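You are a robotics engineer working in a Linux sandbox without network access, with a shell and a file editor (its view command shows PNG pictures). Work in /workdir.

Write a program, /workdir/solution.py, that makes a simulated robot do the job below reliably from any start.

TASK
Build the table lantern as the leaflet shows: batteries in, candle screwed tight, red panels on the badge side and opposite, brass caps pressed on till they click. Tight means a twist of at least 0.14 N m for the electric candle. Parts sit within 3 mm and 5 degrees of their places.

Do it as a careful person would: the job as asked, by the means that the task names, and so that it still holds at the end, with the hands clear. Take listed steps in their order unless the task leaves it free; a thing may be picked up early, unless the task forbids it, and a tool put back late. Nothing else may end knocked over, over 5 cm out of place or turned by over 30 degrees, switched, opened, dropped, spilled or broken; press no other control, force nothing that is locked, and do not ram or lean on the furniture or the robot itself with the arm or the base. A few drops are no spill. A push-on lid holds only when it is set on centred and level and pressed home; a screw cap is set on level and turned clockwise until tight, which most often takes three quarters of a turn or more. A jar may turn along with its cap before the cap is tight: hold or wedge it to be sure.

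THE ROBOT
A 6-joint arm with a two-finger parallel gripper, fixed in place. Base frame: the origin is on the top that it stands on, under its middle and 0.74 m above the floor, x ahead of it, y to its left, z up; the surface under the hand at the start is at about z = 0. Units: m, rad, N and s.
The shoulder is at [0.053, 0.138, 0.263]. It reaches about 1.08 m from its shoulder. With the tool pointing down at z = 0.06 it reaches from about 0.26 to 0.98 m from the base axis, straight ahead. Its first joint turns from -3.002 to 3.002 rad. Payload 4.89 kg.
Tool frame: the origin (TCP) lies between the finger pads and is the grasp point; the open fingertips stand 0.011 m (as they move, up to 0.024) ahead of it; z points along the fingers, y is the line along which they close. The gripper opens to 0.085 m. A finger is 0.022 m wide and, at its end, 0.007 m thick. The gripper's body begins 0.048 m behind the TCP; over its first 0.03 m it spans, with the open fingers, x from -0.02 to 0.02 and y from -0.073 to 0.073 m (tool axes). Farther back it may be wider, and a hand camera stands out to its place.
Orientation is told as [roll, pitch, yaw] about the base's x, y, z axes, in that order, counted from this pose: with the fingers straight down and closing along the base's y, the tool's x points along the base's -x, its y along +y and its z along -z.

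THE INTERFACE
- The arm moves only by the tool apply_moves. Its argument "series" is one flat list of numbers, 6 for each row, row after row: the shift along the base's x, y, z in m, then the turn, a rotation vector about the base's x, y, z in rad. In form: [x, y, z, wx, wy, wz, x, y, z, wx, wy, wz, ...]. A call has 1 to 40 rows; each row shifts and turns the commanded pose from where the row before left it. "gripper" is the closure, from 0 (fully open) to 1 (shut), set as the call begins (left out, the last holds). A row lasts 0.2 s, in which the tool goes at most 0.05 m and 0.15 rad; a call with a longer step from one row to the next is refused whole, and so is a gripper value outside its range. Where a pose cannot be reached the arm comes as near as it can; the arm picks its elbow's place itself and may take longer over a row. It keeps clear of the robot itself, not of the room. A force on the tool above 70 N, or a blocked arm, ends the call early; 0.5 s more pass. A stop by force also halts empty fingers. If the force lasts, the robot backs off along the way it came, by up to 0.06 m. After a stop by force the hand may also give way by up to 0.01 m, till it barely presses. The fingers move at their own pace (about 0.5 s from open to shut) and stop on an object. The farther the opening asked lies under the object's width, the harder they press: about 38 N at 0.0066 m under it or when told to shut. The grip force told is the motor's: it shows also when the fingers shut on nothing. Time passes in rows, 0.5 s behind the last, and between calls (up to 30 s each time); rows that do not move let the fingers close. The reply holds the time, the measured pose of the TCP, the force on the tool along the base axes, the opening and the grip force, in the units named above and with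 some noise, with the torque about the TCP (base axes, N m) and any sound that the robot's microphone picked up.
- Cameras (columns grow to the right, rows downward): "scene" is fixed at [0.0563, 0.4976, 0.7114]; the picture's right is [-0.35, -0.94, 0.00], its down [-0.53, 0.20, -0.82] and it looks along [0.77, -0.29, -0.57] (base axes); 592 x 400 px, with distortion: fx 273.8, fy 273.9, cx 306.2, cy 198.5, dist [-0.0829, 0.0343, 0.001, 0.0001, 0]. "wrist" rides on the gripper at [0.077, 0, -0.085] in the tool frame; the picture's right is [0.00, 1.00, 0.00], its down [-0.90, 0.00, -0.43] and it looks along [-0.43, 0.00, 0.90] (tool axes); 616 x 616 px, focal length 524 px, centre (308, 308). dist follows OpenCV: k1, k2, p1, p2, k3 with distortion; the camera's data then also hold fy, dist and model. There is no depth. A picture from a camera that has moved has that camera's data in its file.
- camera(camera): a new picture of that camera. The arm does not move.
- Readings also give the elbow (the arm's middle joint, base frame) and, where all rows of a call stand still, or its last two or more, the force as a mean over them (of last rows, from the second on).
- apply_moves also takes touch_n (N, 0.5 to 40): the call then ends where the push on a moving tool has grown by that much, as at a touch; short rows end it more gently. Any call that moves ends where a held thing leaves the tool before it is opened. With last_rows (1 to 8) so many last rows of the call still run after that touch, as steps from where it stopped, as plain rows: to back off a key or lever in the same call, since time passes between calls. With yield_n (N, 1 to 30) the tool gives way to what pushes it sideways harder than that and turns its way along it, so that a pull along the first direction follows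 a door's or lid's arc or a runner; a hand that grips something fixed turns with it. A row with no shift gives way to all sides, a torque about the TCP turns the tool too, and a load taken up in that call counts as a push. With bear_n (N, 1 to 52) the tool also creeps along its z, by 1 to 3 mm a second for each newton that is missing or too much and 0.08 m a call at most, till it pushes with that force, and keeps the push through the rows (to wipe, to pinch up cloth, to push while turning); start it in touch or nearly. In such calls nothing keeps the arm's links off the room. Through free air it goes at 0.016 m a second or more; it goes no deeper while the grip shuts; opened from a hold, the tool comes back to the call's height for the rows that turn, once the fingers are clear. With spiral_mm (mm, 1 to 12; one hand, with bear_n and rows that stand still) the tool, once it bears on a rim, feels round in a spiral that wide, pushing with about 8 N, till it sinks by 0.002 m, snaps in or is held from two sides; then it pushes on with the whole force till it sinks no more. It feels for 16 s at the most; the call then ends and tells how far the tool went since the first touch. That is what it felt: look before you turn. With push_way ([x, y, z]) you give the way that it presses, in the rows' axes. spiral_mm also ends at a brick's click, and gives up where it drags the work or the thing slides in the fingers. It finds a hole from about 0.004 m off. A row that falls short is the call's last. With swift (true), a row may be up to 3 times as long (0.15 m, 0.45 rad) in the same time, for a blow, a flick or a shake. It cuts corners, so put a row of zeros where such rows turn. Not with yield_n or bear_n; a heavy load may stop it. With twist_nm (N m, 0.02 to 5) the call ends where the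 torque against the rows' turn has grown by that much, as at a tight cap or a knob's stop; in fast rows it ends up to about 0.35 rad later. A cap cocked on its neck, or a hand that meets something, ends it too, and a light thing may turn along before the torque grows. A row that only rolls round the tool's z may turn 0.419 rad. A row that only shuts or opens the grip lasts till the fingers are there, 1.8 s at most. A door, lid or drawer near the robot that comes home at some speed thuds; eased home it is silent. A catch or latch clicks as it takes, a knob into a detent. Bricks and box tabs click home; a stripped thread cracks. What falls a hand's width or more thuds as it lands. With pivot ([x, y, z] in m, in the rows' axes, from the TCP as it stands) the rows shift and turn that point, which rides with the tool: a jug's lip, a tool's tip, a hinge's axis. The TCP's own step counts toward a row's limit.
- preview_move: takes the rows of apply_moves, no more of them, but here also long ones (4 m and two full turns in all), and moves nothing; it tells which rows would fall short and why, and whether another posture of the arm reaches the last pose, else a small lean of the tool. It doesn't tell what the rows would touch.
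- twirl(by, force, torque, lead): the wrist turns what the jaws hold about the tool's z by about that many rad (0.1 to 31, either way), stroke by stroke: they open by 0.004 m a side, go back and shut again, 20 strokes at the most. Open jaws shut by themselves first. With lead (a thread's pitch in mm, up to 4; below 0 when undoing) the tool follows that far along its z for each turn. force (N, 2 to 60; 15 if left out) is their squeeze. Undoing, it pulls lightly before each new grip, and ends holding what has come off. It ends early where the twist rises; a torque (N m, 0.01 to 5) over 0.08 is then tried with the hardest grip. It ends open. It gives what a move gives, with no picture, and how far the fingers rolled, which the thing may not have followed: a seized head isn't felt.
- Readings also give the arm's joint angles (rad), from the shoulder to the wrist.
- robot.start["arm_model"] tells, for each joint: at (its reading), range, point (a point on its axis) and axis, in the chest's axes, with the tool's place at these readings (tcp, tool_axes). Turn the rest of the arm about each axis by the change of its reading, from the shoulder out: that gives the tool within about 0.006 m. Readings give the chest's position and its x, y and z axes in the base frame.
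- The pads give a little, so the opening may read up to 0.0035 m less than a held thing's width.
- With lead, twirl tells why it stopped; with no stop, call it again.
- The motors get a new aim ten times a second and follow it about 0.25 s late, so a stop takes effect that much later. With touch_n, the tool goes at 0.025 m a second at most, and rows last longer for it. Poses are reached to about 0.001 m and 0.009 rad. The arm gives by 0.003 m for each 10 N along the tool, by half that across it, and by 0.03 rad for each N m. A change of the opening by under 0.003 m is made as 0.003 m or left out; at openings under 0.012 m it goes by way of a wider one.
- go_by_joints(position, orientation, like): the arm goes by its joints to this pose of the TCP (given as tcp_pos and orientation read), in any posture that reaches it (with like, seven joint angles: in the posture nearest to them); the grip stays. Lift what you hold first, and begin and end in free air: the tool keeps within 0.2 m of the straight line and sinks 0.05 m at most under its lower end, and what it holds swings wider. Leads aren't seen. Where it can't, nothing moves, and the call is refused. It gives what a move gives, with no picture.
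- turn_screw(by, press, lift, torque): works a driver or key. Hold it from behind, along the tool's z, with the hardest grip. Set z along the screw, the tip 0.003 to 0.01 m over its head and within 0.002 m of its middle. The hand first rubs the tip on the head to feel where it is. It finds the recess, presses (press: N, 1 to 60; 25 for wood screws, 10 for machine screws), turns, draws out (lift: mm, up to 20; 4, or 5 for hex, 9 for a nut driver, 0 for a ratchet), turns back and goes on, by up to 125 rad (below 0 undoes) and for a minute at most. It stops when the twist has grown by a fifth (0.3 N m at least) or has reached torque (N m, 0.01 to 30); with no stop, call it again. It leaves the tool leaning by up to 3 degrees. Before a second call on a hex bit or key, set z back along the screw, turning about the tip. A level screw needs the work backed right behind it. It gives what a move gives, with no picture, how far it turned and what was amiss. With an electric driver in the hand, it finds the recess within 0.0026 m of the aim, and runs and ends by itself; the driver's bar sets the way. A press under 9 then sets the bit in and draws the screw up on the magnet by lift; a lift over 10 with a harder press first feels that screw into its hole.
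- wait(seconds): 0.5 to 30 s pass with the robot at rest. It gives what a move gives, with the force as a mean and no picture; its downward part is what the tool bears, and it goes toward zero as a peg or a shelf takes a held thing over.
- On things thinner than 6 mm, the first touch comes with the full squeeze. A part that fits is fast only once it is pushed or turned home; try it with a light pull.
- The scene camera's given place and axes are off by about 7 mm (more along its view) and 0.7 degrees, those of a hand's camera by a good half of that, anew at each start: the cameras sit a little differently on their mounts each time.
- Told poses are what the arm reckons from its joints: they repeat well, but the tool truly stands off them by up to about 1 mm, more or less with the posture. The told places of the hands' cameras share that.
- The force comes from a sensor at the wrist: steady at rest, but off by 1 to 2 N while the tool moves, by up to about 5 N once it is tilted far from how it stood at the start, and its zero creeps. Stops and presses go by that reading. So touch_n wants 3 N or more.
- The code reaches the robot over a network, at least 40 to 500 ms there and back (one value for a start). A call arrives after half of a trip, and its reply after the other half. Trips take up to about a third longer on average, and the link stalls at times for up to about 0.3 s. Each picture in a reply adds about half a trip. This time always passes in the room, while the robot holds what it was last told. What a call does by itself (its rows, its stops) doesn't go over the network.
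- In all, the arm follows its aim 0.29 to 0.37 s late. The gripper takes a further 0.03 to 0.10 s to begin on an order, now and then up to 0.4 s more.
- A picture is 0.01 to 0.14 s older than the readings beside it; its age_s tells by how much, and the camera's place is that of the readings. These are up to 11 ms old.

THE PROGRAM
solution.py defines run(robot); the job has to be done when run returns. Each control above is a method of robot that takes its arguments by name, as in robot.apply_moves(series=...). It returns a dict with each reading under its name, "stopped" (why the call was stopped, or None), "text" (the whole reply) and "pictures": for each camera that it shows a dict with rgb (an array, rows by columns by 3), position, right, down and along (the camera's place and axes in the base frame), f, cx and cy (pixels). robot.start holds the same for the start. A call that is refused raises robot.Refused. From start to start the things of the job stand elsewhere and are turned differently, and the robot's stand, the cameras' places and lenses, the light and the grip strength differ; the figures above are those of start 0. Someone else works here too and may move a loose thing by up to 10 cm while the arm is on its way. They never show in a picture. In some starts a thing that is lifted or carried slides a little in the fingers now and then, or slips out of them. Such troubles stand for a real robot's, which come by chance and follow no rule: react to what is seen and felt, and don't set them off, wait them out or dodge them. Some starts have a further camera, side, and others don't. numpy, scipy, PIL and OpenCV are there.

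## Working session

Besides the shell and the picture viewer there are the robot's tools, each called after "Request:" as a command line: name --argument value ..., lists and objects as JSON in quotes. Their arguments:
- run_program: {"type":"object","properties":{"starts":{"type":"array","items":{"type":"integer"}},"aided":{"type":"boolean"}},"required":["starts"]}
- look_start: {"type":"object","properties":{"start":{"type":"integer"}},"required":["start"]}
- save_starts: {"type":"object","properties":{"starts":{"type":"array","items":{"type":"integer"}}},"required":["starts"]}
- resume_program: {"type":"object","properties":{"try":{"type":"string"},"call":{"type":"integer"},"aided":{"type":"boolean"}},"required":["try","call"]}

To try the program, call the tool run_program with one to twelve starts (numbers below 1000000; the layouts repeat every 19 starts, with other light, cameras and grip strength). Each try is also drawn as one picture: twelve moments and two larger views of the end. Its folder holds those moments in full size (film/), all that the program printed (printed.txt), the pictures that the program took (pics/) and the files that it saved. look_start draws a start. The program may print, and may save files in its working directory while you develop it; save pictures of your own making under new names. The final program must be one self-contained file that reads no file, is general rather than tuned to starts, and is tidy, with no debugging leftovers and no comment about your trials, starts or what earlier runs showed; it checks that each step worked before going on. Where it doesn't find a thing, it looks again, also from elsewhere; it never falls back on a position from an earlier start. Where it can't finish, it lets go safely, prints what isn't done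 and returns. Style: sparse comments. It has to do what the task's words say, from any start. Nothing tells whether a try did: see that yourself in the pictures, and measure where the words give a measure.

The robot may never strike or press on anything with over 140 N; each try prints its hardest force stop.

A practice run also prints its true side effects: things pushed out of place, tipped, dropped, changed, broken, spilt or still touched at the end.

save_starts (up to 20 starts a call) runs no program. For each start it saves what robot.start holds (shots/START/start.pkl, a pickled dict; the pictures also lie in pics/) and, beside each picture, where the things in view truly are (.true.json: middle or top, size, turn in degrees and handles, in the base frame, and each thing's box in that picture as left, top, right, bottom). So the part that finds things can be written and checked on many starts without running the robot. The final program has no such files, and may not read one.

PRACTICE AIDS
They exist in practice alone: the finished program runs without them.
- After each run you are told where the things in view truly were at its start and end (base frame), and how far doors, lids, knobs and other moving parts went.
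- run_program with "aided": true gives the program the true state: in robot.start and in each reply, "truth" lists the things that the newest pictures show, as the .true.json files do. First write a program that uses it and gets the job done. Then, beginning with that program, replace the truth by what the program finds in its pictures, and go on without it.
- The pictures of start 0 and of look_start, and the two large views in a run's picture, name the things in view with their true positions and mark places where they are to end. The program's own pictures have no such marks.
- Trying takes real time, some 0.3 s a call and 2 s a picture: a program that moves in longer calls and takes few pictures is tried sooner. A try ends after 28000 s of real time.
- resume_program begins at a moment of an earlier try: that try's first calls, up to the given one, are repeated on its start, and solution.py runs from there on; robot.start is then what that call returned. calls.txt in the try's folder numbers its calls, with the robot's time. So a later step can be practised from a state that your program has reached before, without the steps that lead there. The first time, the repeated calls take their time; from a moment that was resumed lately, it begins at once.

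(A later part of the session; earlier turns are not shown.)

```bash
cd /workdir && cat src/d_*.py src/e_*.py
```

```text
# ---------------------------------------------------------------- finding things

# kind of rack: what it holds and how high that stands off the table
RACKS = {"post rack": ("post", 0.005), "panel rack": ("panel", 0.004), "strip rack": ("strip", 0.004)}
RACK_SLOTS = (np.arange(4) - 1.5) * 0.055
RACK_LEAN = {"panel": 0.14, "strip": 0.24}


def brassy(t):
    return t[..., 1] - t[..., 2] > 0.75


def green(t):
    return (t[..., 1] - t[..., 0] > 0.16) & (t[..., 1] - t[..., 2] > 0.03)


def creamy(t):
    return (t[..., 1] > 0.35) & (t[..., 0] - t[..., 2] > 0.08) & (t[..., 0] - t[..., 2] < 0.6)


def lying(axis, angle, height):
    return pose((0, 0, height * MM), rot(axis * angle))


# the ways in which a thing can rest on the table
RESTS = {
    "base": [pose()], "frame": [pose()], "holder": [pose()],
    "battery": [pose(), lying(EY, PI / 2, 7.1)],
    "candle": [pose(), lying(EY, PI / 2, 24)],
    "cap": [pose(), lying(EY, PI / 2, 9)],
    "post": [lying(EY, PI / 2, 9)],
    "strip": [lying(EX, PI / 2, 2.6)],
    "panel": [lying(EX, PI / 2, 2.6)],
}
# the colour that gives a round thing away, and how far up its axis it lies
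CUES = {"battery": [(green, 0.017)], "cap": [(brassy, 0.009)], "candle": [(brassy, 0.08), (creamy, 0.035)]}


class Scene:
    def __init__(self, things=(), z=0.0):
        self.things, self.z = list(things), z

    def all(self, kind):
        return [t for t in self.things if t.kind == kind]

    def but(self, *left_out):
        return [t for t in self.things if t not in left_out]

    def find_base(self, plan, lens):
        """The base, or None. Its look from several places also gives a first idea of how the camera sits."""
        shape, fits = SHAPES["base"], []
        places = [T for z in np.arange(-0.04, 0.061, 0.02) for T in plan.matches(shape, level(0, 0, z), PI / 2, 2)]
        for T, a in itertools.product(places, (0, PI / 2)):
            lens.error = np.eye(4)
            found = fit(shape, T @ turned(EZ, a), plan.views, (0.01, 0.01, 0.02, 0, 0, 0.1), reach=0.01, lens=lens)
            fits.append((found.score * (found.count > 150), found.pose, lens.error))
        score, T, lens.error = max(fits, key=lambda f: f[0])
        log('base', desc(T), score, 'next', max(f[0] for f in fits if apart(f[1], T)[0] > 0.08))  # DEV
        return Thing("base", T) if score > 0.7 else None

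    def find_rack(self, kind, plan):
        """Adds the rack and the four parts in it."""
        shape, (part, foot) = SHAPES[kind], RACKS[kind]
        pattern = slab(*(shape.bounds[1] - shape.bounds[0]) / MM, 5, False)
        top = (foot + SHAPES[part].bounds[1][2]) / MM
        for x in RACK_SLOTS / MM:
            if part == "post":
                pattern.patch((x, 0, top - 23), 9 * EX, 9 * EY)
            for off in {"post": (), "panel": (-5, 5), "strip": (-2, 2)}[part]:
                pattern.line((x + off, -53, top), (x + off, 53, top), EZ)
        best, choice = 0.0, None
        for T in plan.matches(pattern, level(0, 0, self.z), PI, 6):
            views = showing(plan.views, T[:3, 3], shape.radius)
            found = fit(shape, T, views, ON_TABLE, self.things + rack_load(kind, T), reach=0.008)
            rack, load = Thing(kind, found.pose), rack_load(kind, found.pose)
            fits = [fit_racked(t, views, self.things + [rack] + [o for o in load if o is not t]) for t in load]
            score = min(found.score, np.mean([f.score for f in fits]))
            if score > best and self.room_for(rack):
                best, choice = score, (rack, load, fits)
        if best > 0.33:
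            rack, load, fits = choice
            for thing, found in zip(load, fits):
                thing.pose = found.pose
            self.things += [rack] + load

    def empty_slots(self, kind):
        """Parts of this kind as they would stand in the free slots of their rack."""
        return [part for rack in self.all(kind + " rack") for part in rack_load(rack.kind, rack.pose)
                if all(apart(part.pose, t.pose)[0] > 0.01 for t in self.all(kind))]

    def room_for(self, thing):
        spokes = carry(thing.pose, thing.shape.cloud) - thing.centre
        points = np.concatenate([thing.centre + share * spokes for share in (0, 0.35, 0.7, 1)])
        return all(o.shape.distance(carry(inverse(o.pose), points)).min() + o.shape.berth > -0.004
                   and np.linalg.norm(o.centre - thing.centre) > 0.01 for o in self.but(thing))

    def find_flat(self, kind, plan):
        """Places where the pictures show a flat-sided thing of this kind, the best first."""
        shape, fits = SHAPES[kind], []
        for rest in RESTS[kind]:
            for T in plan.matches(shape, level(0, 0, self.z) @ rest, 2 * PI if kind == "post" else PI, 5):
                views = showing(plan.views, T[:3, 3], shape.radius)
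                if kind == "frame":
                    T = max((T, T @ turned(EZ, PI / 2)), key=lambda P: fit(FRAME_HANDLE, P, views, ON_TABLE).score)
                fits.append(fit(shape, T, views, ON_TABLE, self.things, reach=0.005))
        return sorted((f for f in fits if f.count > 40), key=lambda f: -f.support)

    def find_leaflet(self, plan):
        """Adds or replaces the leaflet if it shows."""
        shape, others, fits = SHAPES["leaflet"], self.but(*self.all("leaflet")), []
        for T in plan.matches(shape, level(0, 0, self.z), 2 * PI, 16):
            found = fit(shape, T, plan.views, (0.02, 0.02, 0.005, 0, 0, 0.2), others, reach=0.02)
            ahead = found.pose[0, 3] > 0.25
            if ahead and found.count > 120 and found.score > 0.25 and is_paper(found.pose, plan.views):
                fits.append(found)
        log('leaflet', [(desc(f.pose), round(f.score, 2), f.count) for f in sorted(fits, key=lambda f: -f.score)[:3]])  # DEV
        if fits:
            T = max(fits, key=lambda f: f.score ** 2 * f.count).pose
            self.things = others + [Thing("leaflet", level(*T[:2, 3], self.z, heading(T[:3, 0])))]

    def surfaces(self, view, pixel, height):
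        """Where a pixel's ray is at this height over the table, and over any low top that it meets."""
        yield view.hit(pixel, self.z + height)
        for thing in self.things:
            if thing.kind in (*RACKS, "base", "holder"):
                spot = view.hit(pixel, self.z + thing.shape.boxes[0][1][2] + height)
                if thing.shape.distance(carry(inverse(thing.pose), [spot - (height + 0.001) * EZ]))[0] < 0:
                    yield spot

    def colour_spots(self, kind, views):
        """Each patch of a round thing's colour: its place, and a pose of the thing with the patch at the origin."""
        for (cue, along), rest in itertools.product(CUES[kind], RESTS[kind]):
            anchor, spots = carry(rest, along * EZ), []
            least, most = (0.035, 0.075) if cue is creamy else (0.004, 0.03)
            for view in views:
                _, _, stats, middles = cv2.connectedComponentsWithStats(cue(view.tints).astype(np.uint8))
                for area, pixel in zip(stats[1:, cv2.CC_STAT_AREA], middles[1:]):
                    for spot in self.surfaces(view, pixel, anchor[2]) if area > 12 else ():
                        size = np.sqrt(area) * np.linalg.norm(spot - view.pose[:3, 3]) / view.focal
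                        if (least < size < most and spot[0] > 0.1 and np.hypot(*spot[:2]) < 1.1
                                and all(np.linalg.norm(spot - s) > 0.005 for s in spots)
                                and view.sees(spot[None], self.things)[0]):
                            spots.append(spot)
                            yield spot, pose(-anchor) @ rest

    def find_round(self, kind, views):
        """Places where the pictures show a round thing of this kind, the best first."""
        shape, fits = SHAPES[kind], []
        for spot, rest in self.colour_spots(kind, views):
            best = showing(views, spot, 0)[:4]
            yaws = [0] if rest[2, 2] > 0.9 else np.arange(0, 2 * PI, min(PI / 8, 0.012 / shape.radius))
            for T in likeliest(shape, [level(*spot, yaw) @ rest for yaw in yaws], best, self.things, 0.006, 0.0015)[:3]:
                fits.append(fit(shape, T, best, ON_TABLE, self.things, reach=0.1 * shape.radius))
        return sorted((f for f in fits if f.count > 25), key=lambda f: -f.score)

    def add_found(self, kind, fits, wanted):
        added = []
        for found in fits:
            thing = Thing(kind, found.pose)
            if found.score > 0.5 and len(self.all(kind)) < wanted and self.room_for(thing):
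                self.things.append(thing)
                added.append(thing)
        return added


def rack_load(kind, T):
    part, foot = RACKS[kind]
    return [Thing(part, T @ level(x, 0, foot, PI / 2)) for x in RACK_SLOTS]


def fit_racked(thing, views, others):
    """How a part stands in the slot in whose middle it was put."""
    if thing.kind == "post":
        turns, spread = [turned(EZ, k * PI / 2) for k in range(4)], (0.001, 0.001, 0.0005, 0.008, 0.008, 0.02)
    else:
        turns = [turned(EX, a) for a in np.linspace(-1, 1, 25) * RACK_LEAN[thing.kind]]
        spread = (0.002, 0.001, 0.0005, 0.02, 0.002, 0.01)
    T = likeliest(thing.shape, [thing.pose @ turn for turn in turns], views, others, 0.001, 0.001)[0]
    return fit(thing.shape, T, views, spread, others, T, 0.003 if thing.kind == "post" else 0.002)


def showing(views, point, radius):
    """The views that have this ball in their field, the nearest first."""
    def depth(view):
        return np.linalg.norm(point - view.pose[:3, 3])

    def inside(view):
        if not radius:
            return view.sees(point[None])[0]
        return np.all(np.abs(view.project(point) - view.middle) < view.size / 2 + radius * view.focal / depth(view))
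    return sorted(filter(inside, views), key=depth)


def table_colour(views):
    """The middling colour of the cooler parts of the pictures, most of which are table."""
    logs = np.concatenate([view.logs[:view.size[1] // 2:8, ::8].reshape(-1, 3) for view in views])
    warmth = logs[:, 0] - logs[:, 2]
    return np.median(logs[warmth < np.percentile(warmth, 5) + 0.2], axis=0)


def is_paper(T, views):
    across, up = np.meshgrid(np.linspace(-0.2, 0.2, 12), np.linspace(0.03, 0.97, 8))
    t = tint_at(carry(T, np.c_[across.ravel(), 0.149 * up.ravel(), 0.005 + 0.259 * up.ravel()]), views, ())
    return len(t) > 30 and np.mean((t[:, 1] > -0.65) & (np.abs(t[:, 0] - t[:, 2] - 0.47) < 0.28)) > 0.5


def is_red(T, views, things):
    """Whether a panel's print is red rather than blue, or None if too little of it shows."""
    x, z = (grid.ravel() for grid in np.meshgrid(np.linspace(-0.04, 0.04, 9), np.linspace(0.02, 0.095, 9)))
    tints = [np.zeros((0, 3))]
    for view in views:
        facing = unit(carry(inverse(T), view.pose[:3, 3]))[1]
        if abs(facing) > 0.2:
            tints.append(tint_at(carry(T, np.c_[x, 0 * x + 0.004 * np.sign(facing), z]), [view], things))
    t = np.concatenate(tints)
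    share = np.mean(t[:, 0] - t[:, 1] > 0.7) - np.mean(t[:, 0] - t[:, 2] < -0.1) if len(t) > 25 else 0.0
    return bool(share > 0) if abs(share) > 0.08 else None


def facing_badge(T, views, things):
    """The base's pose, turned by quarters so that its red badge lies toward -y, or None if no badge shows."""
    badge = np.c_[np.linspace(-0.012, 0.012, 9), np.full(9, -0.0772), np.full(9, 0.029)]

    def glow(P):
        t = tint_at(carry(P, badge), views, [*things, Thing("base", P)])
        return np.percentile(2 * t[:, 0] - 1.5 * t[:, 1], 75) if len(t) else -np.inf
    best = max((T @ turned(EZ, k * PI / 2) for k in range(4)), key=glow)
    return best if glow(best) > 0.6 else None


def grooved(T, face, views, things):
    """1 where the views show a dark groove along this face of a post, -1 where they show none, else 0."""
    line = np.linspace(0.04, 0.165, 16)[:, None] * EZ + 0.009 * face
    lanes, darkness = [carry(T, line + off * np.cross(EZ, face)) for off in (-0.006, 0, 0.006)], []
    for view in views:
        seen = view.sees(lanes[0], things) & view.sees(lanes[2], things)
        if seen.sum() > 3 and unit(carry(inverse(T), view.pose[:3, 3]) - 0.12 * EZ) @ face > 0.2:
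            left, middle, right = (sample(view.logs, view.project(lane[seen]))[:, 0] for lane in lanes)
            darkness.append(np.median(np.minimum(left, right) - middle))
    return np.sign(max(darkness, default=0.25) - 0.25)


def facing_grooves(T, views, things, both):
    """A post's pose, turned by quarters to suit its grooves, or None if in doubt or if not both show as asked."""
    seen = np.array([grooved(T, face, views, things) for face in (EX, EY, -EX, -EY)])
    turns = [k for k in range(4) if np.all(seen * np.roll((1, 1, -1, -1), k) >= 0)]
    return T @ turned(EZ, turns[0] * PI / 2) if len(turns) == 1 and np.sum(seen > 0) > both else None


# ---------------------------------------------------------------- the arm

SHOULDER, MAST = np.array([0.06, 0.0, 0.263]), np.array([-0.082, -0.204])
UPPER_ARM, FOREARM, WRIST, SIDESTEP, HAND = 0.425, 0.392, 0.1, 0.134, 0.242
JOINT_LOW = np.array([-2.4, -1.0, 0.22, -1.0, 0.45, -2.98])
JOINT_HIGH = np.array([2.0, 1.8, 2.72, 4.6, 2.6, 2.98])
LEEWAY, OPEN = 0.2, 0.085
NO_LOAD = np.zeros((0, 3))


class Trouble(Exception):
    """A step did not go as planned."""


class Blocked(Trouble):
    """The arm cannot get to where it should."""


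def joints_for(T, leeway=0.0):
    """The joint angles for a tool pose with the elbow up, or None."""
    z = T[:3, 2]
    hub = T[:3, 3] - HAND * z - SHOULDER
    swing = heading(hub) - np.arcsin(min(SIDESTEP / np.hypot(hub[0], hub[1]), 1))
    ahead, left = np.array([np.cos(swing), np.sin(swing), 0]), np.array([-np.sin(swing), np.cos(swing), 0])
    pitch = np.arctan2(-z @ ahead, -z[2])
    link = np.cos(pitch) * ahead - np.sin(pitch) * EZ
    out, up = (hub - WRIST * link) @ ahead, (hub - WRIST * link)[2]
    cosine = (out ** 2 + up ** 2 - UPPER_ARM ** 2 - FOREARM ** 2) / (2 * UPPER_ARM * FOREARM)
    if abs(cosine) > 1:
        return None
    elbow = np.arccos(cosine)
    lift = np.arctan2(out, up) - np.arctan2(FOREARM * np.sin(elbow), UPPER_ARM + FOREARM * cosine)
    roll = np.arctan2(link @ T[:3, 1], -link @ T[:3, 0])
    q = np.array([swing, lift, elbow, lift + elbow - pitch, np.arccos(np.clip(z @ left, -1, 1)), roll])
    return q if np.all((JOINT_LOW - leeway < q) & (q < JOINT_HIGH + leeway)) else None


def skeleton(q):
    """The arm's left direction, its elbow, wrist and hub, and the tool pose."""
    ahead, left = np.array([np.cos(q[0]), np.sin(q[0]), 0]), np.array([-np.sin(q[0]), np.cos(q[0]), 0])
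    pitch = q[1] + q[2] - q[3]
    elbow = SHOULDER + UPPER_ARM * (np.sin(q[1]) * ahead + np.cos(q[1]) * EZ)
    wrist = elbow + FOREARM * (np.sin(q[1] + q[2]) * ahead + np.cos(q[1] + q[2]) * EZ)
    hub = wrist + SIDESTEP * left + WRIST * (np.cos(pitch) * ahead - np.sin(pitch) * EZ)
    axes = rot(EZ * q[0]) @ rot(EY * pitch) @ rot(EX * (PI / 2 - q[4])) @ DOWN @ rot(EZ * q[5])
    return left, elbow, wrist, hub, pose(hub + HAND * axes[:, 2], axes)


def tool_at(q):
    return skeleton(q)[-1]


def beads(a, b, radius, count):
    return np.c_[a + np.linspace(0, 1, count)[:, None] * (b - a), np.full(count, radius)]


def packed(low, high):
    """Balls that fill a box given in mm."""
    low, high = np.minimum(low, high) * MM, np.maximum(low, high) * MM
    r = min(high - low) / 2
    grid = [np.linspace(a + r, b - r, 1 + int(np.ceil((b - a - 2 * r) / (1.4 * r) - 0.01))) for a, b in zip(low, high)]
    return np.array([(*p, r) for p in itertools.product(*grid)] + [(*p, 0) for p in itertools.product(*zip(low, high))])


@functools.cache
def hand_balls(width):
    """The hand at an opening given in mm, as balls in the tool's frame."""
    tip, half = fingertip(width * MM) / MM, width / 2
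    boxes = [((-20, -65 - width / 10, -85), (20, 65 + width / 10, -58)), ((-20, -40, -70), (20, 40, -48)),
             ((-58, -18, -128), (-35, 18, -92)), ((40, -16, -135), (101, 16, -88))]
    for s in (-1, 1):
        boxes += [((-11, s * half, tip - 38), (11, s * (half + 7), tip)),
                  ((-12, s * (half + 3), tip - 45), (12, s * (half + 13), tip - 12)),
                  ((-17, s * (half + 2), tip - 60), (17, s * (half + 31), tip - 42)),
                  ((-19, s * half, -70), (19, s * (53 + 0.24 * width), tip - 58))]
    return np.concatenate([packed(*box) for box in boxes] + [beads(-0.11 * EZ, -0.15 * EZ, 0.042, 3)])


def body_balls(q, width, load):
    """The arm, the hand and the points that it carries, or None where the robot would meet itself."""
    left, elbow, wrist, hub, T = skeleton(q)
    side, z = wrist + SIDESTEP * left, T[:3, 2]
    hand = np.concatenate([hand_balls(round(width / MM)), np.c_[load, np.zeros(len(load))]])
    hand = np.c_[carry(T, hand[:, :3]), hand[:, 3]]
    limbs = np.concatenate([beads(SHOULDER - 0.12 * EZ, SHOULDER, 0.08, 3),
                            beads(SHOULDER + 0.14 * left, elbow + 0.14 * left, 0.07, 13),
                            beads(elbow + 0.15 * left, elbow + 0.01 * left, 0.068, 5),
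                            beads(elbow + 0.007 * left, wrist + 0.007 * left, 0.046, 17)])
    if np.min(cdist(hand[:, :3], limbs[:, :3]) - hand[:, 3:] - limbs[:, 3]) < 0.011:
        return None
    if np.min(np.linalg.norm(limbs[:, :2] - MAST, axis=1) - limbs[:, 3]) < 0.062:
        return None
    return np.concatenate([hand, limbs, [(*wrist, 0.061), (*(SHOULDER + 0.14 * left), 0.076)],
                           beads(wrist - 0.02 * left, side, 0.047, 5),
                           beads(side + 0.2 * (side - hub), hub, 0.045, 4), beads(hub - 0.02 * z, hub + 0.07 * z, 0.045, 3)])


def shoulder_gap(thing, swing=-1.3):
    """How near the shoulder comes to a thing as the arm swings from the left to this angle."""
    swings = np.linspace(1.0, swing, 60)
    path = SHOULDER + 0.14 * np.c_[-np.sin(swings), np.cos(swings), 0 * swings]
    return thing.shape.distance(carry(inverse(thing.pose), path)).min() - 0.076


def joint_line(a, b):
    """Tool poses, a row apart, that take the joints straight from a to b."""
    steps = max(1, int(np.ceil(np.abs(b - a).max() / 0.14)))
    while True:
        poses = [tool_at(a + (b - a) * t) for t in np.linspace(0, 1, steps + 1)]
        most = np.max([np.divide(apart(*pair), (0.046, 0.14)) for pair in zip(poses, poses[1:])])
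        if most <= 1:
            return poses[1:]
        steps = int(steps * most) + 1


def straight(A, B, stride=0.04):
    return between(A, B, max(1, int(np.ceil(np.max(np.divide(apart(A, B), (stride, min(0.14, 8 * stride))))))))


class Space:
    """Tells where the arm may go among some things, with a given opening and load."""

    def __init__(self, things, floor, width=OPEN, load=NO_LOAD, slack=0.0):
        self.things = [(t.shape, inverse(t.pose), t.centre) for t in things]
        self.floor, self.width, self.load, self.slack = floor, width, load, slack

    def gaps(self, postures):
        """The clearance at each posture, or -1 all through if any cannot be taken."""
        balls = []
        for q in postures:
            balls.append(None if q is None else body_balls(q, self.width, self.load))
            if balls[-1] is None:
                return np.full(len(postures), -1.0)
        centres, radii = np.array(balls)[..., :3], np.array(balls)[..., 3]
        heights = centres[..., 2] - radii - self.floor
        gaps = np.minimum(np.minimum(5 * heights, heights + 0.005), 0.04)
        for shape, back, middle in self.things:
            close = np.sum((centres - middle) ** 2, axis=-1) < (radii + shape.radius + 0.05) ** 2
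            if close.any():
                gaps[close] = np.minimum(gaps[close], shape.distance(carry(back, centres[close])) - radii[close])
        return gaps.min(1) + self.slack

    def gap(self, *poses):
        """The least clearance on straight lines through these tool poses."""
        way = list(poses[:1]) + [T for pair in zip(poses, poses[1:]) for T in straight(*pair, 0.015)]
        postures = [joints_for(T) for T in way]
        least = self.gaps(postures).min()
        return -1.0 if least > -1 and np.abs(np.diff(postures, axis=0)).max(initial=0) > 0.5 else least

    def open_between(self, a, b, room, first=1.0, last=1.0):
        """Whether the joints can go straight with this much room, or less near a tight end."""
        length = np.abs(b - a) @ (0.8, 0.8, 0.55, 0.35, 0.35, 0.1)
        t = np.linspace(0, 1, int(length / 0.02) + 4)
        first, last = (0.6 * min(gap, 3 * gap - 0.001) for gap in (first, last))
        need = np.minimum(np.minimum(first + 8 * room * length * t, last + 8 * room * length * (1 - t)), room)
        return all(np.all(self.gaps(a + (b - a) * t[k::4, None]) > need[k::4]) for k in (2, 0, 1, 3))

    def route(self, A, B):
        """Postures that lead from one tool pose to the other, straight or up and over, or None."""
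        a, b = joints_for(A, LEEWAY), joints_for(B, LEEWAY / 3)
        if a is None or b is None:
            return None
        first, last = self.gaps([a, b])
        for room in (0.025, 0.012, 0.005):
            if self.open_between(a, b, room, first, last):
                return [a, b]
            leaving, coming = [], []
            for height, righted in itertools.product(self.floor + np.arange(0.16, 0.56, 0.065), (False, True)):
                for T, q, gap, found, others in ((A, a, first, leaving, coming), (B, b, last, coming, leaving)):
                    via = raised(T, height, righted)
                    if via is None or any(np.abs(via - v).max() < 0.03 for v in found):
                        continue
                    if self.open_between(q, via, room, gap):
                        found.append(via)
                        for other in others[:-3:-1]:
                            if self.open_between(via, other, room):
                                return [a, via, other, b] if found is leaving else [a, other, via, b]
        return None

    def way_out(self, T):
        """Postures that wind from a hemmed-in pose up into open air, found by a random tree, or None."""
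        chance, ways = np.random.default_rng(0), [(T, [joints_for(T, LEEWAY)])]
        for _ in range(1500 if joints_for(T, LEEWAY) is not None else 0):
            A, way = ways[min(int(chance.exponential(0.2 * len(ways))), len(ways) - 1)]
            gap = self.gaps(way[-1:])[0]
            if A[2, 3] > self.floor + 0.36 and gap > 0.025:
                return way
            B = pose(A[:3, 3] + 0.01 * (EZ - A[:3, 2]) + chance.normal(0, 0.015, 3), rot(chance.normal(0, 0.08, 3)) @ A[:3, :3])
            q = joints_for(B)
            if q is not None and self.open_between(way[-1], q, 0.006, gap):
                direct = len(way) > 1 and self.open_between(way[-2], q, 0.006, self.gaps(way[-2:-1])[0])
                ways.append((B, (way[:-1] if direct else way) + [q]))
                ways.sort(key=lambda w: -w[0][2, 3])
        return None

    def winding_route(self, A, B):
        out, home = self.way_out(A), self.way_out(B)
        across = out and home and self.route(tool_at(out[-1]), tool_at(home[-1]))
        return across and out[:-1] + across + home[-2::-1]


def raised(T, height, righted):
    """A posture with the tool over this pose, drawn in or out as far as the reach needs."""
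    axes = T[:3, :3]
    if righted:
        axes = rot(unit(np.cross(axes[:, 2], -EZ)) * np.arccos(np.clip(-axes[2, 2], -1, 1))) @ axes
    for scale in (1, 0.97, 0.94, 0.9, 0.85, 0.78, 0.7, 1.15, 1.4):
        q = joints_for(pose((*T[:2, 3] * scale, max(height, T[2, 3])), axes))
        if q is not None:
            return q
    return None


class Arm:
    def __init__(self, robot):
        self.robot, self.reading = robot, robot.start
        self.aim, self.doubt = self.tool, np.full(6, 0.3)
        self.clicked = self.leant = False

    @property
    def tool(self):
        return pose(self.reading["tcp_pos"], Rotation.from_euler("xyz", self.reading["orientation"]).as_matrix() @ DOWN)

    @property
    def width(self):
        return float(np.clip(self.reading["width"], 0, OPEN))

    @property
    def force(self):
        return np.array(self.reading["contact_force"])

    @property
    def twist(self):
        return self.reading["torque"][2]

    def heed_reply(self):
        """Notes what the last reply tells. Returns why the move counts as cut short, if it does."""
        text = self.reading["text"]
        self.clicked |= "snap" in text or "click" in text
        if "leant on" in text and not self.leant:
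            self.leant = True
            return "the arm touched something"
        return "a pose is out of reach" if "out of reach" in text else self.reading["stopped"]

    def follow(self, poses, **options):
        """Sends one row for each pose. Returns why the robot stopped, if it did."""
        for first in range(0, len(poses), 40):
            way = [self.aim] + poses[first:first + 40]
            rows = [(*(B[:3, 3] - A[:3, 3]), *rotvec(B[:3, :3] @ A[:3, :3].T)) for A, B in zip(way, way[1:])]
            self.reading = self.robot.apply_moves(series=[float(v) for row in rows for v in row], **options)
            self.aim, stopped, tool = way[-1], self.heed_reply(), self.tool
            if stopped and "row's line" in stopped:
                passed = [T for pair in zip(way, way[1:]) for T in [pair[0]] + straight(*pair, 0.0002)]
                self.aim = min(passed, key=lambda T: np.hypot(*np.multiply(apart(T, tool), (1, 0.05))))
                self.doubt += 50 * unit(np.multiply(rows[-1], (1, 1, 1, 0.05, 0.05, 0.05))) ** 2
            elif stopped or "bear_n" in options or "yield_n" in options:
                self.lose_track()
            if stopped:
                return stopped
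        return None

    def through(self, *stations, **options):
        """Goes straight from station to station, each a pose and the stride to reach it with."""
        poses = [self.aim]
        for T, stride in stations:
            poses += straight(poses[-1], T, stride)
        return self.follow(poses[1:], **options)

    def line(self, T, stride=0.04, **options):
        return self.through((T, stride), **options)

    def shift(self, by, stride=0.04, **options):
        return self.line(shifted(self.aim, by), stride, **options)

    def fly(self, poses, **options):
        """A move through free air, at whose end the reckoned aim is checked against the reading."""
        stopped = self.follow(poses + poses[-1:], **options)
        if stopped:
            raise Trouble(stopped)
        tool, gain = self.tool, self.doubt / (self.doubt + 1)
        self.aim = pose(self.aim[:3, 3] + gain[:3] * (tool - self.aim)[:3, 3],
                        rot(gain[3:] * rotvec(tool[:3, :3] @ self.aim[:3, :3].T)) @ self.aim[:3, :3])
        self.doubt = gain
        if apart(tool, self.aim)[0] > 0.003:
            self.lose_track()

    def lose_track(self):
        self.aim, self.doubt = self.tool, np.full(6, 50.0)

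    def grip(self, width):
        self.follow([self.aim] * 2, gripper=float(np.clip(1 - width / OPEN, 0, 1)))
```

```bash
cd /workdir && cat src/f_*.py src/g_*.py src/h_*.py
```

```text
# ---------------------------------------------------------------- moving and looking

CAMERA, GAZE = np.array([0.077, 0.0, -0.085]), unit(np.array([-0.43, 0.0, 0.9]))
# stages of survey poses: distance from the arm's axis, pitch of the tool, bearings in degrees
SURVEY = (((0.40, 0.44, (17, 50)), (0.60, 0.12, (45, 27, 9))),
          ((0.60, 0.12, (-9, -27)),),
          ((0.60, 0.12, (-45,)), (0.40, 0.44, (-50, -17))))
WORK_AREA = ((0.05, -0.85), (1.05, 0.75))


def bearing(point):
    return heading(point - SHOULDER)


class Worker:
    """The arm with its camera and what is known of the things around it."""

    def __init__(self, robot):
        self.arm, self.lens, self.scene = Arm(robot), Lens(), Scene()
        self.held, self.hold = None, None

    def space(self, *ignored):
        load = carry(self.hold, self.held.shape.cloud) if self.held else NO_LOAD
        return Space(self.scene.but(self.held, *ignored), self.scene.z, self.arm.width, load)

    def go(self, T):
        space = self.space()
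        route = space.route(self.arm.aim, T) or space.winding_route(self.arm.aim, T)
        if route is None:
            raise Blocked("no free way for the arm")
        legs = [joint_line(a, b) for a, b in zip(route, route[1:])]
        self.arm.fly([P for leg in legs for P in leg + leg[-1:]][:-1])

    def withdraw(self):
        spot = self.arm.aim[:3, 3]
        for T in (self.arm.aim, pose(spot, rot(EZ * bearing(spot)) @ DOWN)):
            if raised(T, 0.42, True) is not None:
                return self.go(tool_at(raised(T, 0.42, True)))
        raise Blocked("no free way up")

    def open_to(self, width):
        """Sets the opening of the empty fingers, first rising clear of anything that they would meet."""
        if Space(self.scene.things, self.scene.z, width).gap(self.arm.aim) < 0.004:
            self.withdraw()
        self.arm.grip(width)

    def snap(self):
        picture = self.arm.robot.camera(camera="wrist")["pictures"]["wrist"]
        if self.held:
            self.held.pose = self.arm.tool @ self.hold
        return View(picture, self.lens, self.arm.tool, self.arm.width, [copy.copy(self.held)] if self.held else [])

    def look(self, points, distance, earlier=(), ignored=(), slant=0.0):
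        """A view of the points from a free place, and from another side than the earlier views."""
        target, space, here = points.mean(0), self.space(), joints_for(self.arm.aim)
        others, options = self.scene.but(self.held, *ignored), []
        for far, lean, yaw in itertools.product((1, 1.3, 1.7), (0, 0.3, 0.6), np.arange(12) * PI / 6):
            axes = rot(EZ * bearing(target)) @ rot(-EY * lean) @ rot(EZ * yaw) @ rot(-EY * slant) @ DOWN
            eye = target - far * distance * axes @ GAZE
            T = pose(eye - axes @ CAMERA, axes)
            q = joints_for(T)
            if q is not None:
                alike = max((unit(target - v.pose[:3, 3]) @ axes @ GAZE for v in earlier), default=0)
                travel = 0 if here is None else np.abs(q - here).max()
                hidden = covered(eye, points, others).mean()
                options.append((far + lean + 0.1 * travel + 4 * hidden + 8 * max(alike - 0.8, 0), T))
        for _, T in sorted(options, key=lambda o: o[0]):
            if space.gap(T) > 0.015 and space.route(self.arm.aim, T):
                self.go(T)
                return self.snap()
        raise Blocked("no place to look from")

    def survey(self, arcs, offset):
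        """Views of the work area from above, from those poses that are free."""
        views = []
        for radius, pitch, bearings in arcs:
            for angle in np.radians(bearings) + offset:
                spot = SHOULDER[:2] + radius * np.array([np.cos(angle), np.sin(angle)])
                T = pose((*spot, 0.42), rot(EZ * angle) @ rot(EY * pitch) @ DOWN)
                if self.space().gap(T) > 0.005 and self.space().route(self.arm.aim, T):
                    self.go(T)
                    views.append(self.snap())
        return views


# ---------------------------------------------------------------- choosing grips

ROUND = ("battery", "candle", "cap")
WIDTHS = {"battery": 14, "candle": 48, "cap": 18, "post": 18, "panel": 5, "strip": 5, "frame": 14, "base": 39, "leaflet": 3}
STANDOFF, RETREAT = 0.065, 0.05


class Grip:
    """The tool's pose in a part's frame, with the fingertips so many mm past a point of the part."""

    def __init__(self, point, frame, tilt, width, depth, cost):
        axes = rot(frame) @ rot(EY * tilt) @ DOWN
        self.width, self.cost = width * MM, cost
        self.tool = pose(np.array(point) * MM + axes[:, 2] * (depth * MM - fingertip(self.width)), axes)


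def both_ways(*values):
    return [s * v for v in values for s in (1, -1)]


def low_depth(tilt, radius):
    """How far slanted fingertips can go past the axis of a lying part before they meet the table."""
    return (radius - 1.3 - 11 * abs(np.cos(tilt))) / abs(np.sin(tilt))


def grips(thing):
    kind, width, none = thing.kind, WIDTHS[thing.kind], np.zeros(3)
    tilts, slants = [0] + both_ways(0.2, 0.4, 0.6, 0.85), both_ways(0.8, 1.0, 1.2, 1.4, PI / 2, 1.9, 2.3)
    quarters = np.arange(4)[:, None] * PI / 2 * EZ
    if kind == "battery" and thing.upright:
        found = [Grip(41 * EZ, none, t, width, 12 - 8 * abs(t), abs(t)) for t in tilts]
    elif kind == "battery":
        found = [Grip(40 * EZ, none, t, width, low_depth(t, 7), abs(t - 0.9) / 2) for t in slants[2:]]
    elif kind == "candle" and thing.upright:
        found = [Grip(52 * EZ, none, t, width, 16, abs(t)) for t in tilts]
    elif kind == "candle":
        found = [Grip(44 * EZ, none, t, width, depth, abs(t - 0.7) / 3 + (14 - depth) / 20)
                 for t in both_ways(0.6) + slants for depth in (14, 4)]
    elif kind == "cap" and thing.upright:
        found = [Grip((2 + 11 * abs(np.sin(t))) * EZ, none, t, width, 0, abs(t)) for t in tilts]
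    elif kind == "cap":
        found = [Grip((5.5 + 4.5 * abs(t) if abs(t) < 1.6 else 6) * EZ, none, t, width, low_depth(t, 9),
                      abs(abs(t) - 1.25) + 0.4 * (t < 0)) for t in slants]
    elif kind == "post" and thing.upright:
        found = [Grip(150 * EZ, q, t, width, 19, abs(t)) for q in quarters for t in tilts]
    elif kind == "post":
        found = [Grip(120 * EZ, q, t, width, low_depth(t, 9), abs(t - 0.9) / 2) for q in quarters for t in slants]
    elif kind == "base":
        found = [Grip(45 * EZ, k * PI / 4 * EZ, t, width, 7 - 10 * abs(t), abs(t)) for k in range(8) for t in tilts[:5]]
    elif kind == "leaflet":
        found = [Grip((aside, 149, 264), rotvec(rot(-EX * PI / 6) @ rot(q)), t, width, 22, abs(t) + abs(aside) / 100)
                 for q in quarters[::2] for t in tilts[:5] for aside in [0] + both_ways(60, 120)]
    else:
        height, depth = {"panel": (102, 10), "strip": (30, 8), "frame": (45, 14)}[kind]
        found = [Grip((aside, 0, height), q, t, width, depth, abs(t) + abs(aside) / 40)
                 for q in quarters[::2] for t in tilts for aside in (0, -18, 18)]
    return sorted(found, key=lambda grip: grip.cost)


def rough_grips(thing):
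    """Grips askew on a lying cap, which are good enough to fetch it out of a corner."""
    if thing.kind != "cap" or thing.upright:
        return []
    found = [Grip(9 * EZ, EX * yaw, t, 8.9 + 12.2 * abs(np.sin(yaw)) + 8.9 * np.cos(yaw), low_depth(t, 9), 2 + abs(np.cos(t)))
             for yaw in [PI / 2] + both_ways(1.15, 0.75, 0.35) for t in both_ways(0.8, 1.0, 1.2, PI / 2, 1.9, 2.1, 2.3)]
    return sorted(found, key=lambda grip: grip.cost)


def likes(kind, T):
    """The poses in which a part looks and fits as in this one."""
    if kind in ROUND and abs(T[2, 2]) < 0.5:
        across = unit(np.cross(T[:3, 2], EZ))
        T = pose(T[:3, 3], np.c_[np.cross(across, T[:3, 2]), across, T[:3, 2]])
        return [T @ turned(EZ, half + roll) for half in (0, PI) for roll in ((0, -0.3, 0.3) if kind == "candle" else (0,))]
    count = 24 if kind in ROUND else 1 if kind == "post" else 2
    return [T @ turned(EZ, 2 * PI * k / count) for k in range(count)]


def backed(T, distance):
    return shifted(T, -distance * T[:3, 2])


def awkwardness(space, T, *others):
    """Grows as the room between T and the other poses gets tight or the arm nears the ends of its reach."""
    gap = space.gap(T)
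    for other in others:
        gap = min(gap, space.gap(T, other)) if gap > 0.0008 else gap
    if gap <= 0.0008:
        return np.inf
    q = joints_for(T)
    return 100 * max(0.006 - gap, 0) + np.maximum(0.25 - np.minimum(q - JOINT_LOW, JOINT_HIGH - q), 0).sum()


class Move:
    """A way to take a part: the grip, the part's pose as gripped and the opening to come with."""

    def __init__(self, cost, grip, start, opening):
        self.cost, self.grip, self.start, self.opening = cost, grip, start, opening


class Planner:
    """Chooses how to take a part so that it can also be put where it has to go."""

    def __init__(self, part, others, floor, tried=()):
        self.part, self.others, self.floor, self.tried = part, others, floor, tried
        self.grips, self.rough = grips(part), rough_grips(part)

    def wariness(self, tool):
        """A cost on tool poses that were tried in vain more than once."""
        return max(sum(near(tool, T, 0.01, 0.3) for T in self.tried) - 1, 0)

    def taking(self, T, grip):
        """The move that takes the part at T with this grip, or None."""
        kind, best = self.part.kind, Move(np.inf, grip, T, OPEN)
        for spare in (0.016, 0.009):
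            space = Space(self.others + [Thing(kind, T)], self.floor, grip.width + spare)
            for P in likes(kind, T) if kind in ROUND else [T]:
                tool = P @ grip.tool
                cost = grip.cost + awkwardness(space, tool, backed(tool, STANDOFF)) + abs(tool[2, 1]) + self.wariness(tool)
                if cost < best.cost and joints_for(shifted(tool, 0.032 * Thing(kind, P).way_up)) is not None:
                    best = Move(cost, grip, P, space.width)
                if best.cost < grip.cost + 0.06:
                    return best
        return best if best.cost < np.inf else None

    def can_take(self, more_grips=()):
        return any(self.taking(self.part.pose, grip) for grip in [*self.grips, *more_grips])

    def putting(self, goals, rise, grip_tool, width, slack=0.0):
        """The cost of lowering the part by so much onto the best goal, that goal's index and the part's pose."""
        space, best = Space(self.others, self.floor, width + 0.008, slack=slack), (np.inf, None, None)
        for k, goal in enumerate(goals):
            for P in likes(self.part.kind, goal):
                tool = P @ grip_tool
                cost = awkwardness(space, tool, shifted(tool, rise * EZ), backed(tool, RETREAT)) + self.wariness(tool)
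                if cost < best[0]:
                    best = (cost, k, P)
                if cost < 0.01:
                    return best
        return best

    def move(self, T, goals, rise, known=None, more_grips=()):
        """The best move from T to any of the goals, or None."""
        best, least, known = None, np.inf, {} if known is None else known
        for grip in [*self.grips, *more_grips]:
            move = self.taking(T, grip) if grip.cost + known.get(grip, 0) < least else None
            if move and move.cost < least:
                if grip not in known:
                    known[grip] = self.putting(goals, rise, grip.tool, grip.width)[0]
                move.cost += known[grip]
                if move.cost < least:
                    best, least = move, move.cost
        return best

    def free_spots(self):
        """Roomy spots on the part of the table that the things stand on, the best first."""
        corners = np.concatenate([carry(t.pose, t.shape.cloud) for t in self.others])[:, :2]
        hull = cv2.convexHull(corners.astype(np.float32))
        grid = np.mgrid[WORK_AREA[0][0]:WORK_AREA[1][0]:0.02, WORK_AREA[0][1]:WORK_AREA[1][1]:0.02].reshape(2, -1).T
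        spots = np.array([(*p, self.floor) for p in grid if cv2.pointPolygonTest(hull, tuple(p), True) > 0.02])
        low, high = (np.min([t.shape.distance(carry(inverse(t.pose), spots + h * EZ)) for t in self.others], axis=0)
                     for h in (0.01, 0.2))
        merit = 2 * np.minimum(low, 0.07) + np.minimum(high, 0.18) - 0.3 * np.abs(np.hypot(*spots[:, :2].T) - 0.68)
        chosen = []
        for k in np.argsort(-merit):
            if low[k] > self.part.shape.radius + 0.012 and all(np.linalg.norm(spots[k] - s) > 0.09 for s in chosen):
                chosen.append(spots[k])
        return chosen[:5]

    def laid_at(self, spot, rest):
        """The part's poses if it rested in this way at that spot."""
        middle = carry(rest, np.mean(self.part.shape.bounds, axis=0))
        return [level(*spot, yaw) @ pose(-middle * (1, 1, 0)) @ rest for yaw in np.arange(12) * PI / 6]

    def resting_places(self):
        return [T for spot in self.free_spots() for rest in RESTS[self.part.kind] for T in self.laid_at(spot, rest)]

    def detour(self, goals, rise, coming=()):
        """A place from which the part can go to a goal once the coming things stand, and the move to that place."""
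        known, later = {}, Planner(self.part, [*self.others, *coming], self.floor)
        if self.part.racked or not self.can_take(self.rough):
            return None, None
        rest = min(RESTS[self.part.kind], key=lambda T: abs(T[2, 2] - self.part.pose[2, 2]))
        for spot in later.free_spots():
            onward = [later.move(T, goals, rise, known) for T in self.laid_at(spot, rest)]
            for second in sorted(filter(None, onward), key=lambda move: move.cost):
                first = self.move(self.part.pose, [second.start], 0.03, more_grips=self.rough)
                if first:
                    return second.start, first
        return None, None

    def can_deliver(self, goals, rise):
        return bool(self.move(self.part.pose, goals, rise) or self.detour(goals, rise)[1])

    def slide(self, T, only=None):
        """The best move that slides the part over the table to this pose, or None."""
        best, least = None, np.inf
        for grip in only or self.grips:
            space, ends = Space(self.others, self.floor, grip.width + 0.024), (self.part.pose @ grip.tool, T @ grip.tool)
            stations = [backed(ends[0], STANDOFF), *ends, backed(ends[1], STANDOFF)]
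            if grip.cost < least and space.gap(*stations) > 0.004:
                cost = grip.cost + self.wariness(ends[0]) + 3 * max(-0.3 - joints_for(stations[0])[1], 0)
                if cost < least and all(self.clear_of_part(P, grip, space.width) for P in (self.part.pose, T)):
                    best, least = Move(cost, grip, self.part.pose, space.width), cost
        return best

    def clear_of_part(self, T, grip, opening):
        """Whether the arm can come to this grip on the part at T without meeting the part itself."""
        part, standoff = Thing(self.part.kind, T), backed(T @ grip.tool, STANDOFF)
        return (Space([part], self.floor, opening).gap(standoff, T @ grip.tool) > -0.008
                and shoulder_gap(part, joints_for(standoff)[0]) > 0.005)

    def leaflet_aside(self, leaflet, goals, rise):
        """The nearest place for the leaflet at which it no longer bars the way, or None."""
        part, rest = self.part, [t for t in self.others if t is not leaflet]
        without, mover = Planner(part, rest, self.floor), Planner(leaflet, rest + [part], self.floor)
        mover.grips = [grip for grip in mover.grips if mover.slide(leaflet.pose, [grip])]
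        if not without.can_deliver(goals, rise):
            return None
        moves = [move for move in (without.taking(part.pose, grip) for grip in self.grips + self.rough) if move][:12]
        bodies = np.array([body_balls(joints_for(m.start @ m.grip.tool), moves[0].opening, NO_LOAD) for m in moves])

        def makes_way(T):
            gaps = leaflet.shape.distance(carry(inverse(T), bodies[..., :3].reshape(-1, 3))) - bodies[..., 3].ravel()
            return gaps.reshape(len(moves), -1).min(1).max() > 0.015

        steps = itertools.product(np.arange(-15, 16) * 0.03, np.arange(-12, 7) * 0.02, np.arange(-4, 5) * 0.12)
        for T in itertools.islice(slides(leaflet, steps, rest + [part], makes_way), 60):
            if mover.slide(T) and Planner(part, rest + [Thing("leaflet", T)], self.floor).can_deliver(goals, rise):
                return T
        return None


def slides(thing, steps, others, suits):
    """The suitable poses, the nearest first, that a thing can slide to by these shifts and turns in its own frame.

    Its middle stays over the stretch of table that the large things take up.
    """
    points = np.concatenate([carry(t.pose, t.shape.cloud) for t in others])
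    to_table = inverse(next((t for t in others if t.kind in RACKS), thing).pose)
    taken = np.concatenate([[thing.centre]] + [carry(t.pose, t.shape.cloud) for t in others if t.kind not in ROUND])
    low, high = (bound(carry(to_table, taken), axis=0) for bound in (np.min, np.max))

    def room(T):
        return thing.shape.distance(carry(inverse(T), points)).min()

    need = min(room(thing.pose) - 0.001, 0.008)
    for x, y, yaw in sorted(steps, key=lambda s: np.linalg.norm(np.multiply(s, (1, 1, 0.5 * thing.shape.radius)))):
        T = thing.pose @ level(x, y, 0, yaw)
        middle = carry(to_table, Thing(thing.kind, T).centre)
        if (np.all((low - 0.04 < middle) & (middle < high + 0.04)) and room(T) > need and suits(T)
                and all(room(S) > need for S in straight(thing.pose, T, 0.012))):
            yield T


# ---------------------------------------------------------------- the lantern

class Seat:
    """A part's place in the base's frame."""

    def __init__(self, kind, place, red=False):
        self.kind, self.pose, self.red = kind, place, red


def side(k, z):
    """The middle of a side of the lantern; side 0 has the badge."""
    return turned(EZ, k * PI / 2) @ pose((0, -0.058, z))


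# in the leaflet's order
SEATS = ([Seat("battery", pose((0.00835 * a, 0, 0.035))) for a in (-1, 1)]
         + [Seat("candle", pose(0.042 * EZ))]
         + [Seat("post", level(0.058 * a, 0.058 * b, 0.014, k * PI / 2)) for k, (a, b) in enumerate(CORNERS)]
         + [Seat("panel", side(k, 0.035), red=k % 2 == 0) for k in range(4)]
         + [Seat("strip", side(k, 0.147)) for k in range(4)]
         + [Seat("frame", pose(0.185 * EZ))]
         + [Seat("cap", pose((0.058 * a, 0.058 * b, 0.1975))) for a, b in CORNERS])
NEEDED = collections.Counter(seat.kind for seat in SEATS)
# how far over its seat a part meets the rim, is surely past the rim, and is clear of the lantern
ENTRY = {"battery": 0.020, "candle": 0.013, "post": 0.021, "panel": 0.150, "strip": 0.038, "frame": 0.023, "cap": 0.0105}
INSIDE = {"battery": 0.0175, "candle": 0.009, "post": 0.013, "panel": 0.142, "strip": 0.030, "frame": 0.015, "cap": 0.0065}
CLEAR = {**ENTRY, "candle": 0.044, "panel": 0.173, "strip": 0.061}
HEADROOM = 0.025
THREAD_PITCH, TIGHT = 0.0032, 0.2
PATIENCE = 20


def lantern(T, *kinds):
    return [Thing(seat.kind, T @ seat.pose) for seat in SEATS if seat.kind in kinds]


def roomy_place(base, others, floor):
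    """The nearest pose of the base at which the arm reaches all round the lantern and no part is shut in."""
    def suits(T):
        for part in others:
            if part.kind in ("battery", "candle", "panel", "strip") and np.linalg.norm(part.centre - T[:3, 3]) < 0.25:
                walls = [Thing("base", T)] if part.kind in ROUND else lantern(T, "post", "panel")
                if not Planner(part, walls, floor).can_take():
                    return False
        for panel in lantern(T, "panel"):
            planner = Planner(panel, [], floor)
            if all(planner.putting([panel.pose], 0.2, grip.tool, grip.width)[0] == np.inf for grip in planner.grips[:10]):
                return False
        return True

    marks = np.arange(-5, 6) * 0.015
    return next(slides(base, itertools.product(marks, marks, np.arange(-2, 3) * 0.2), others, suits), base.pose)
```

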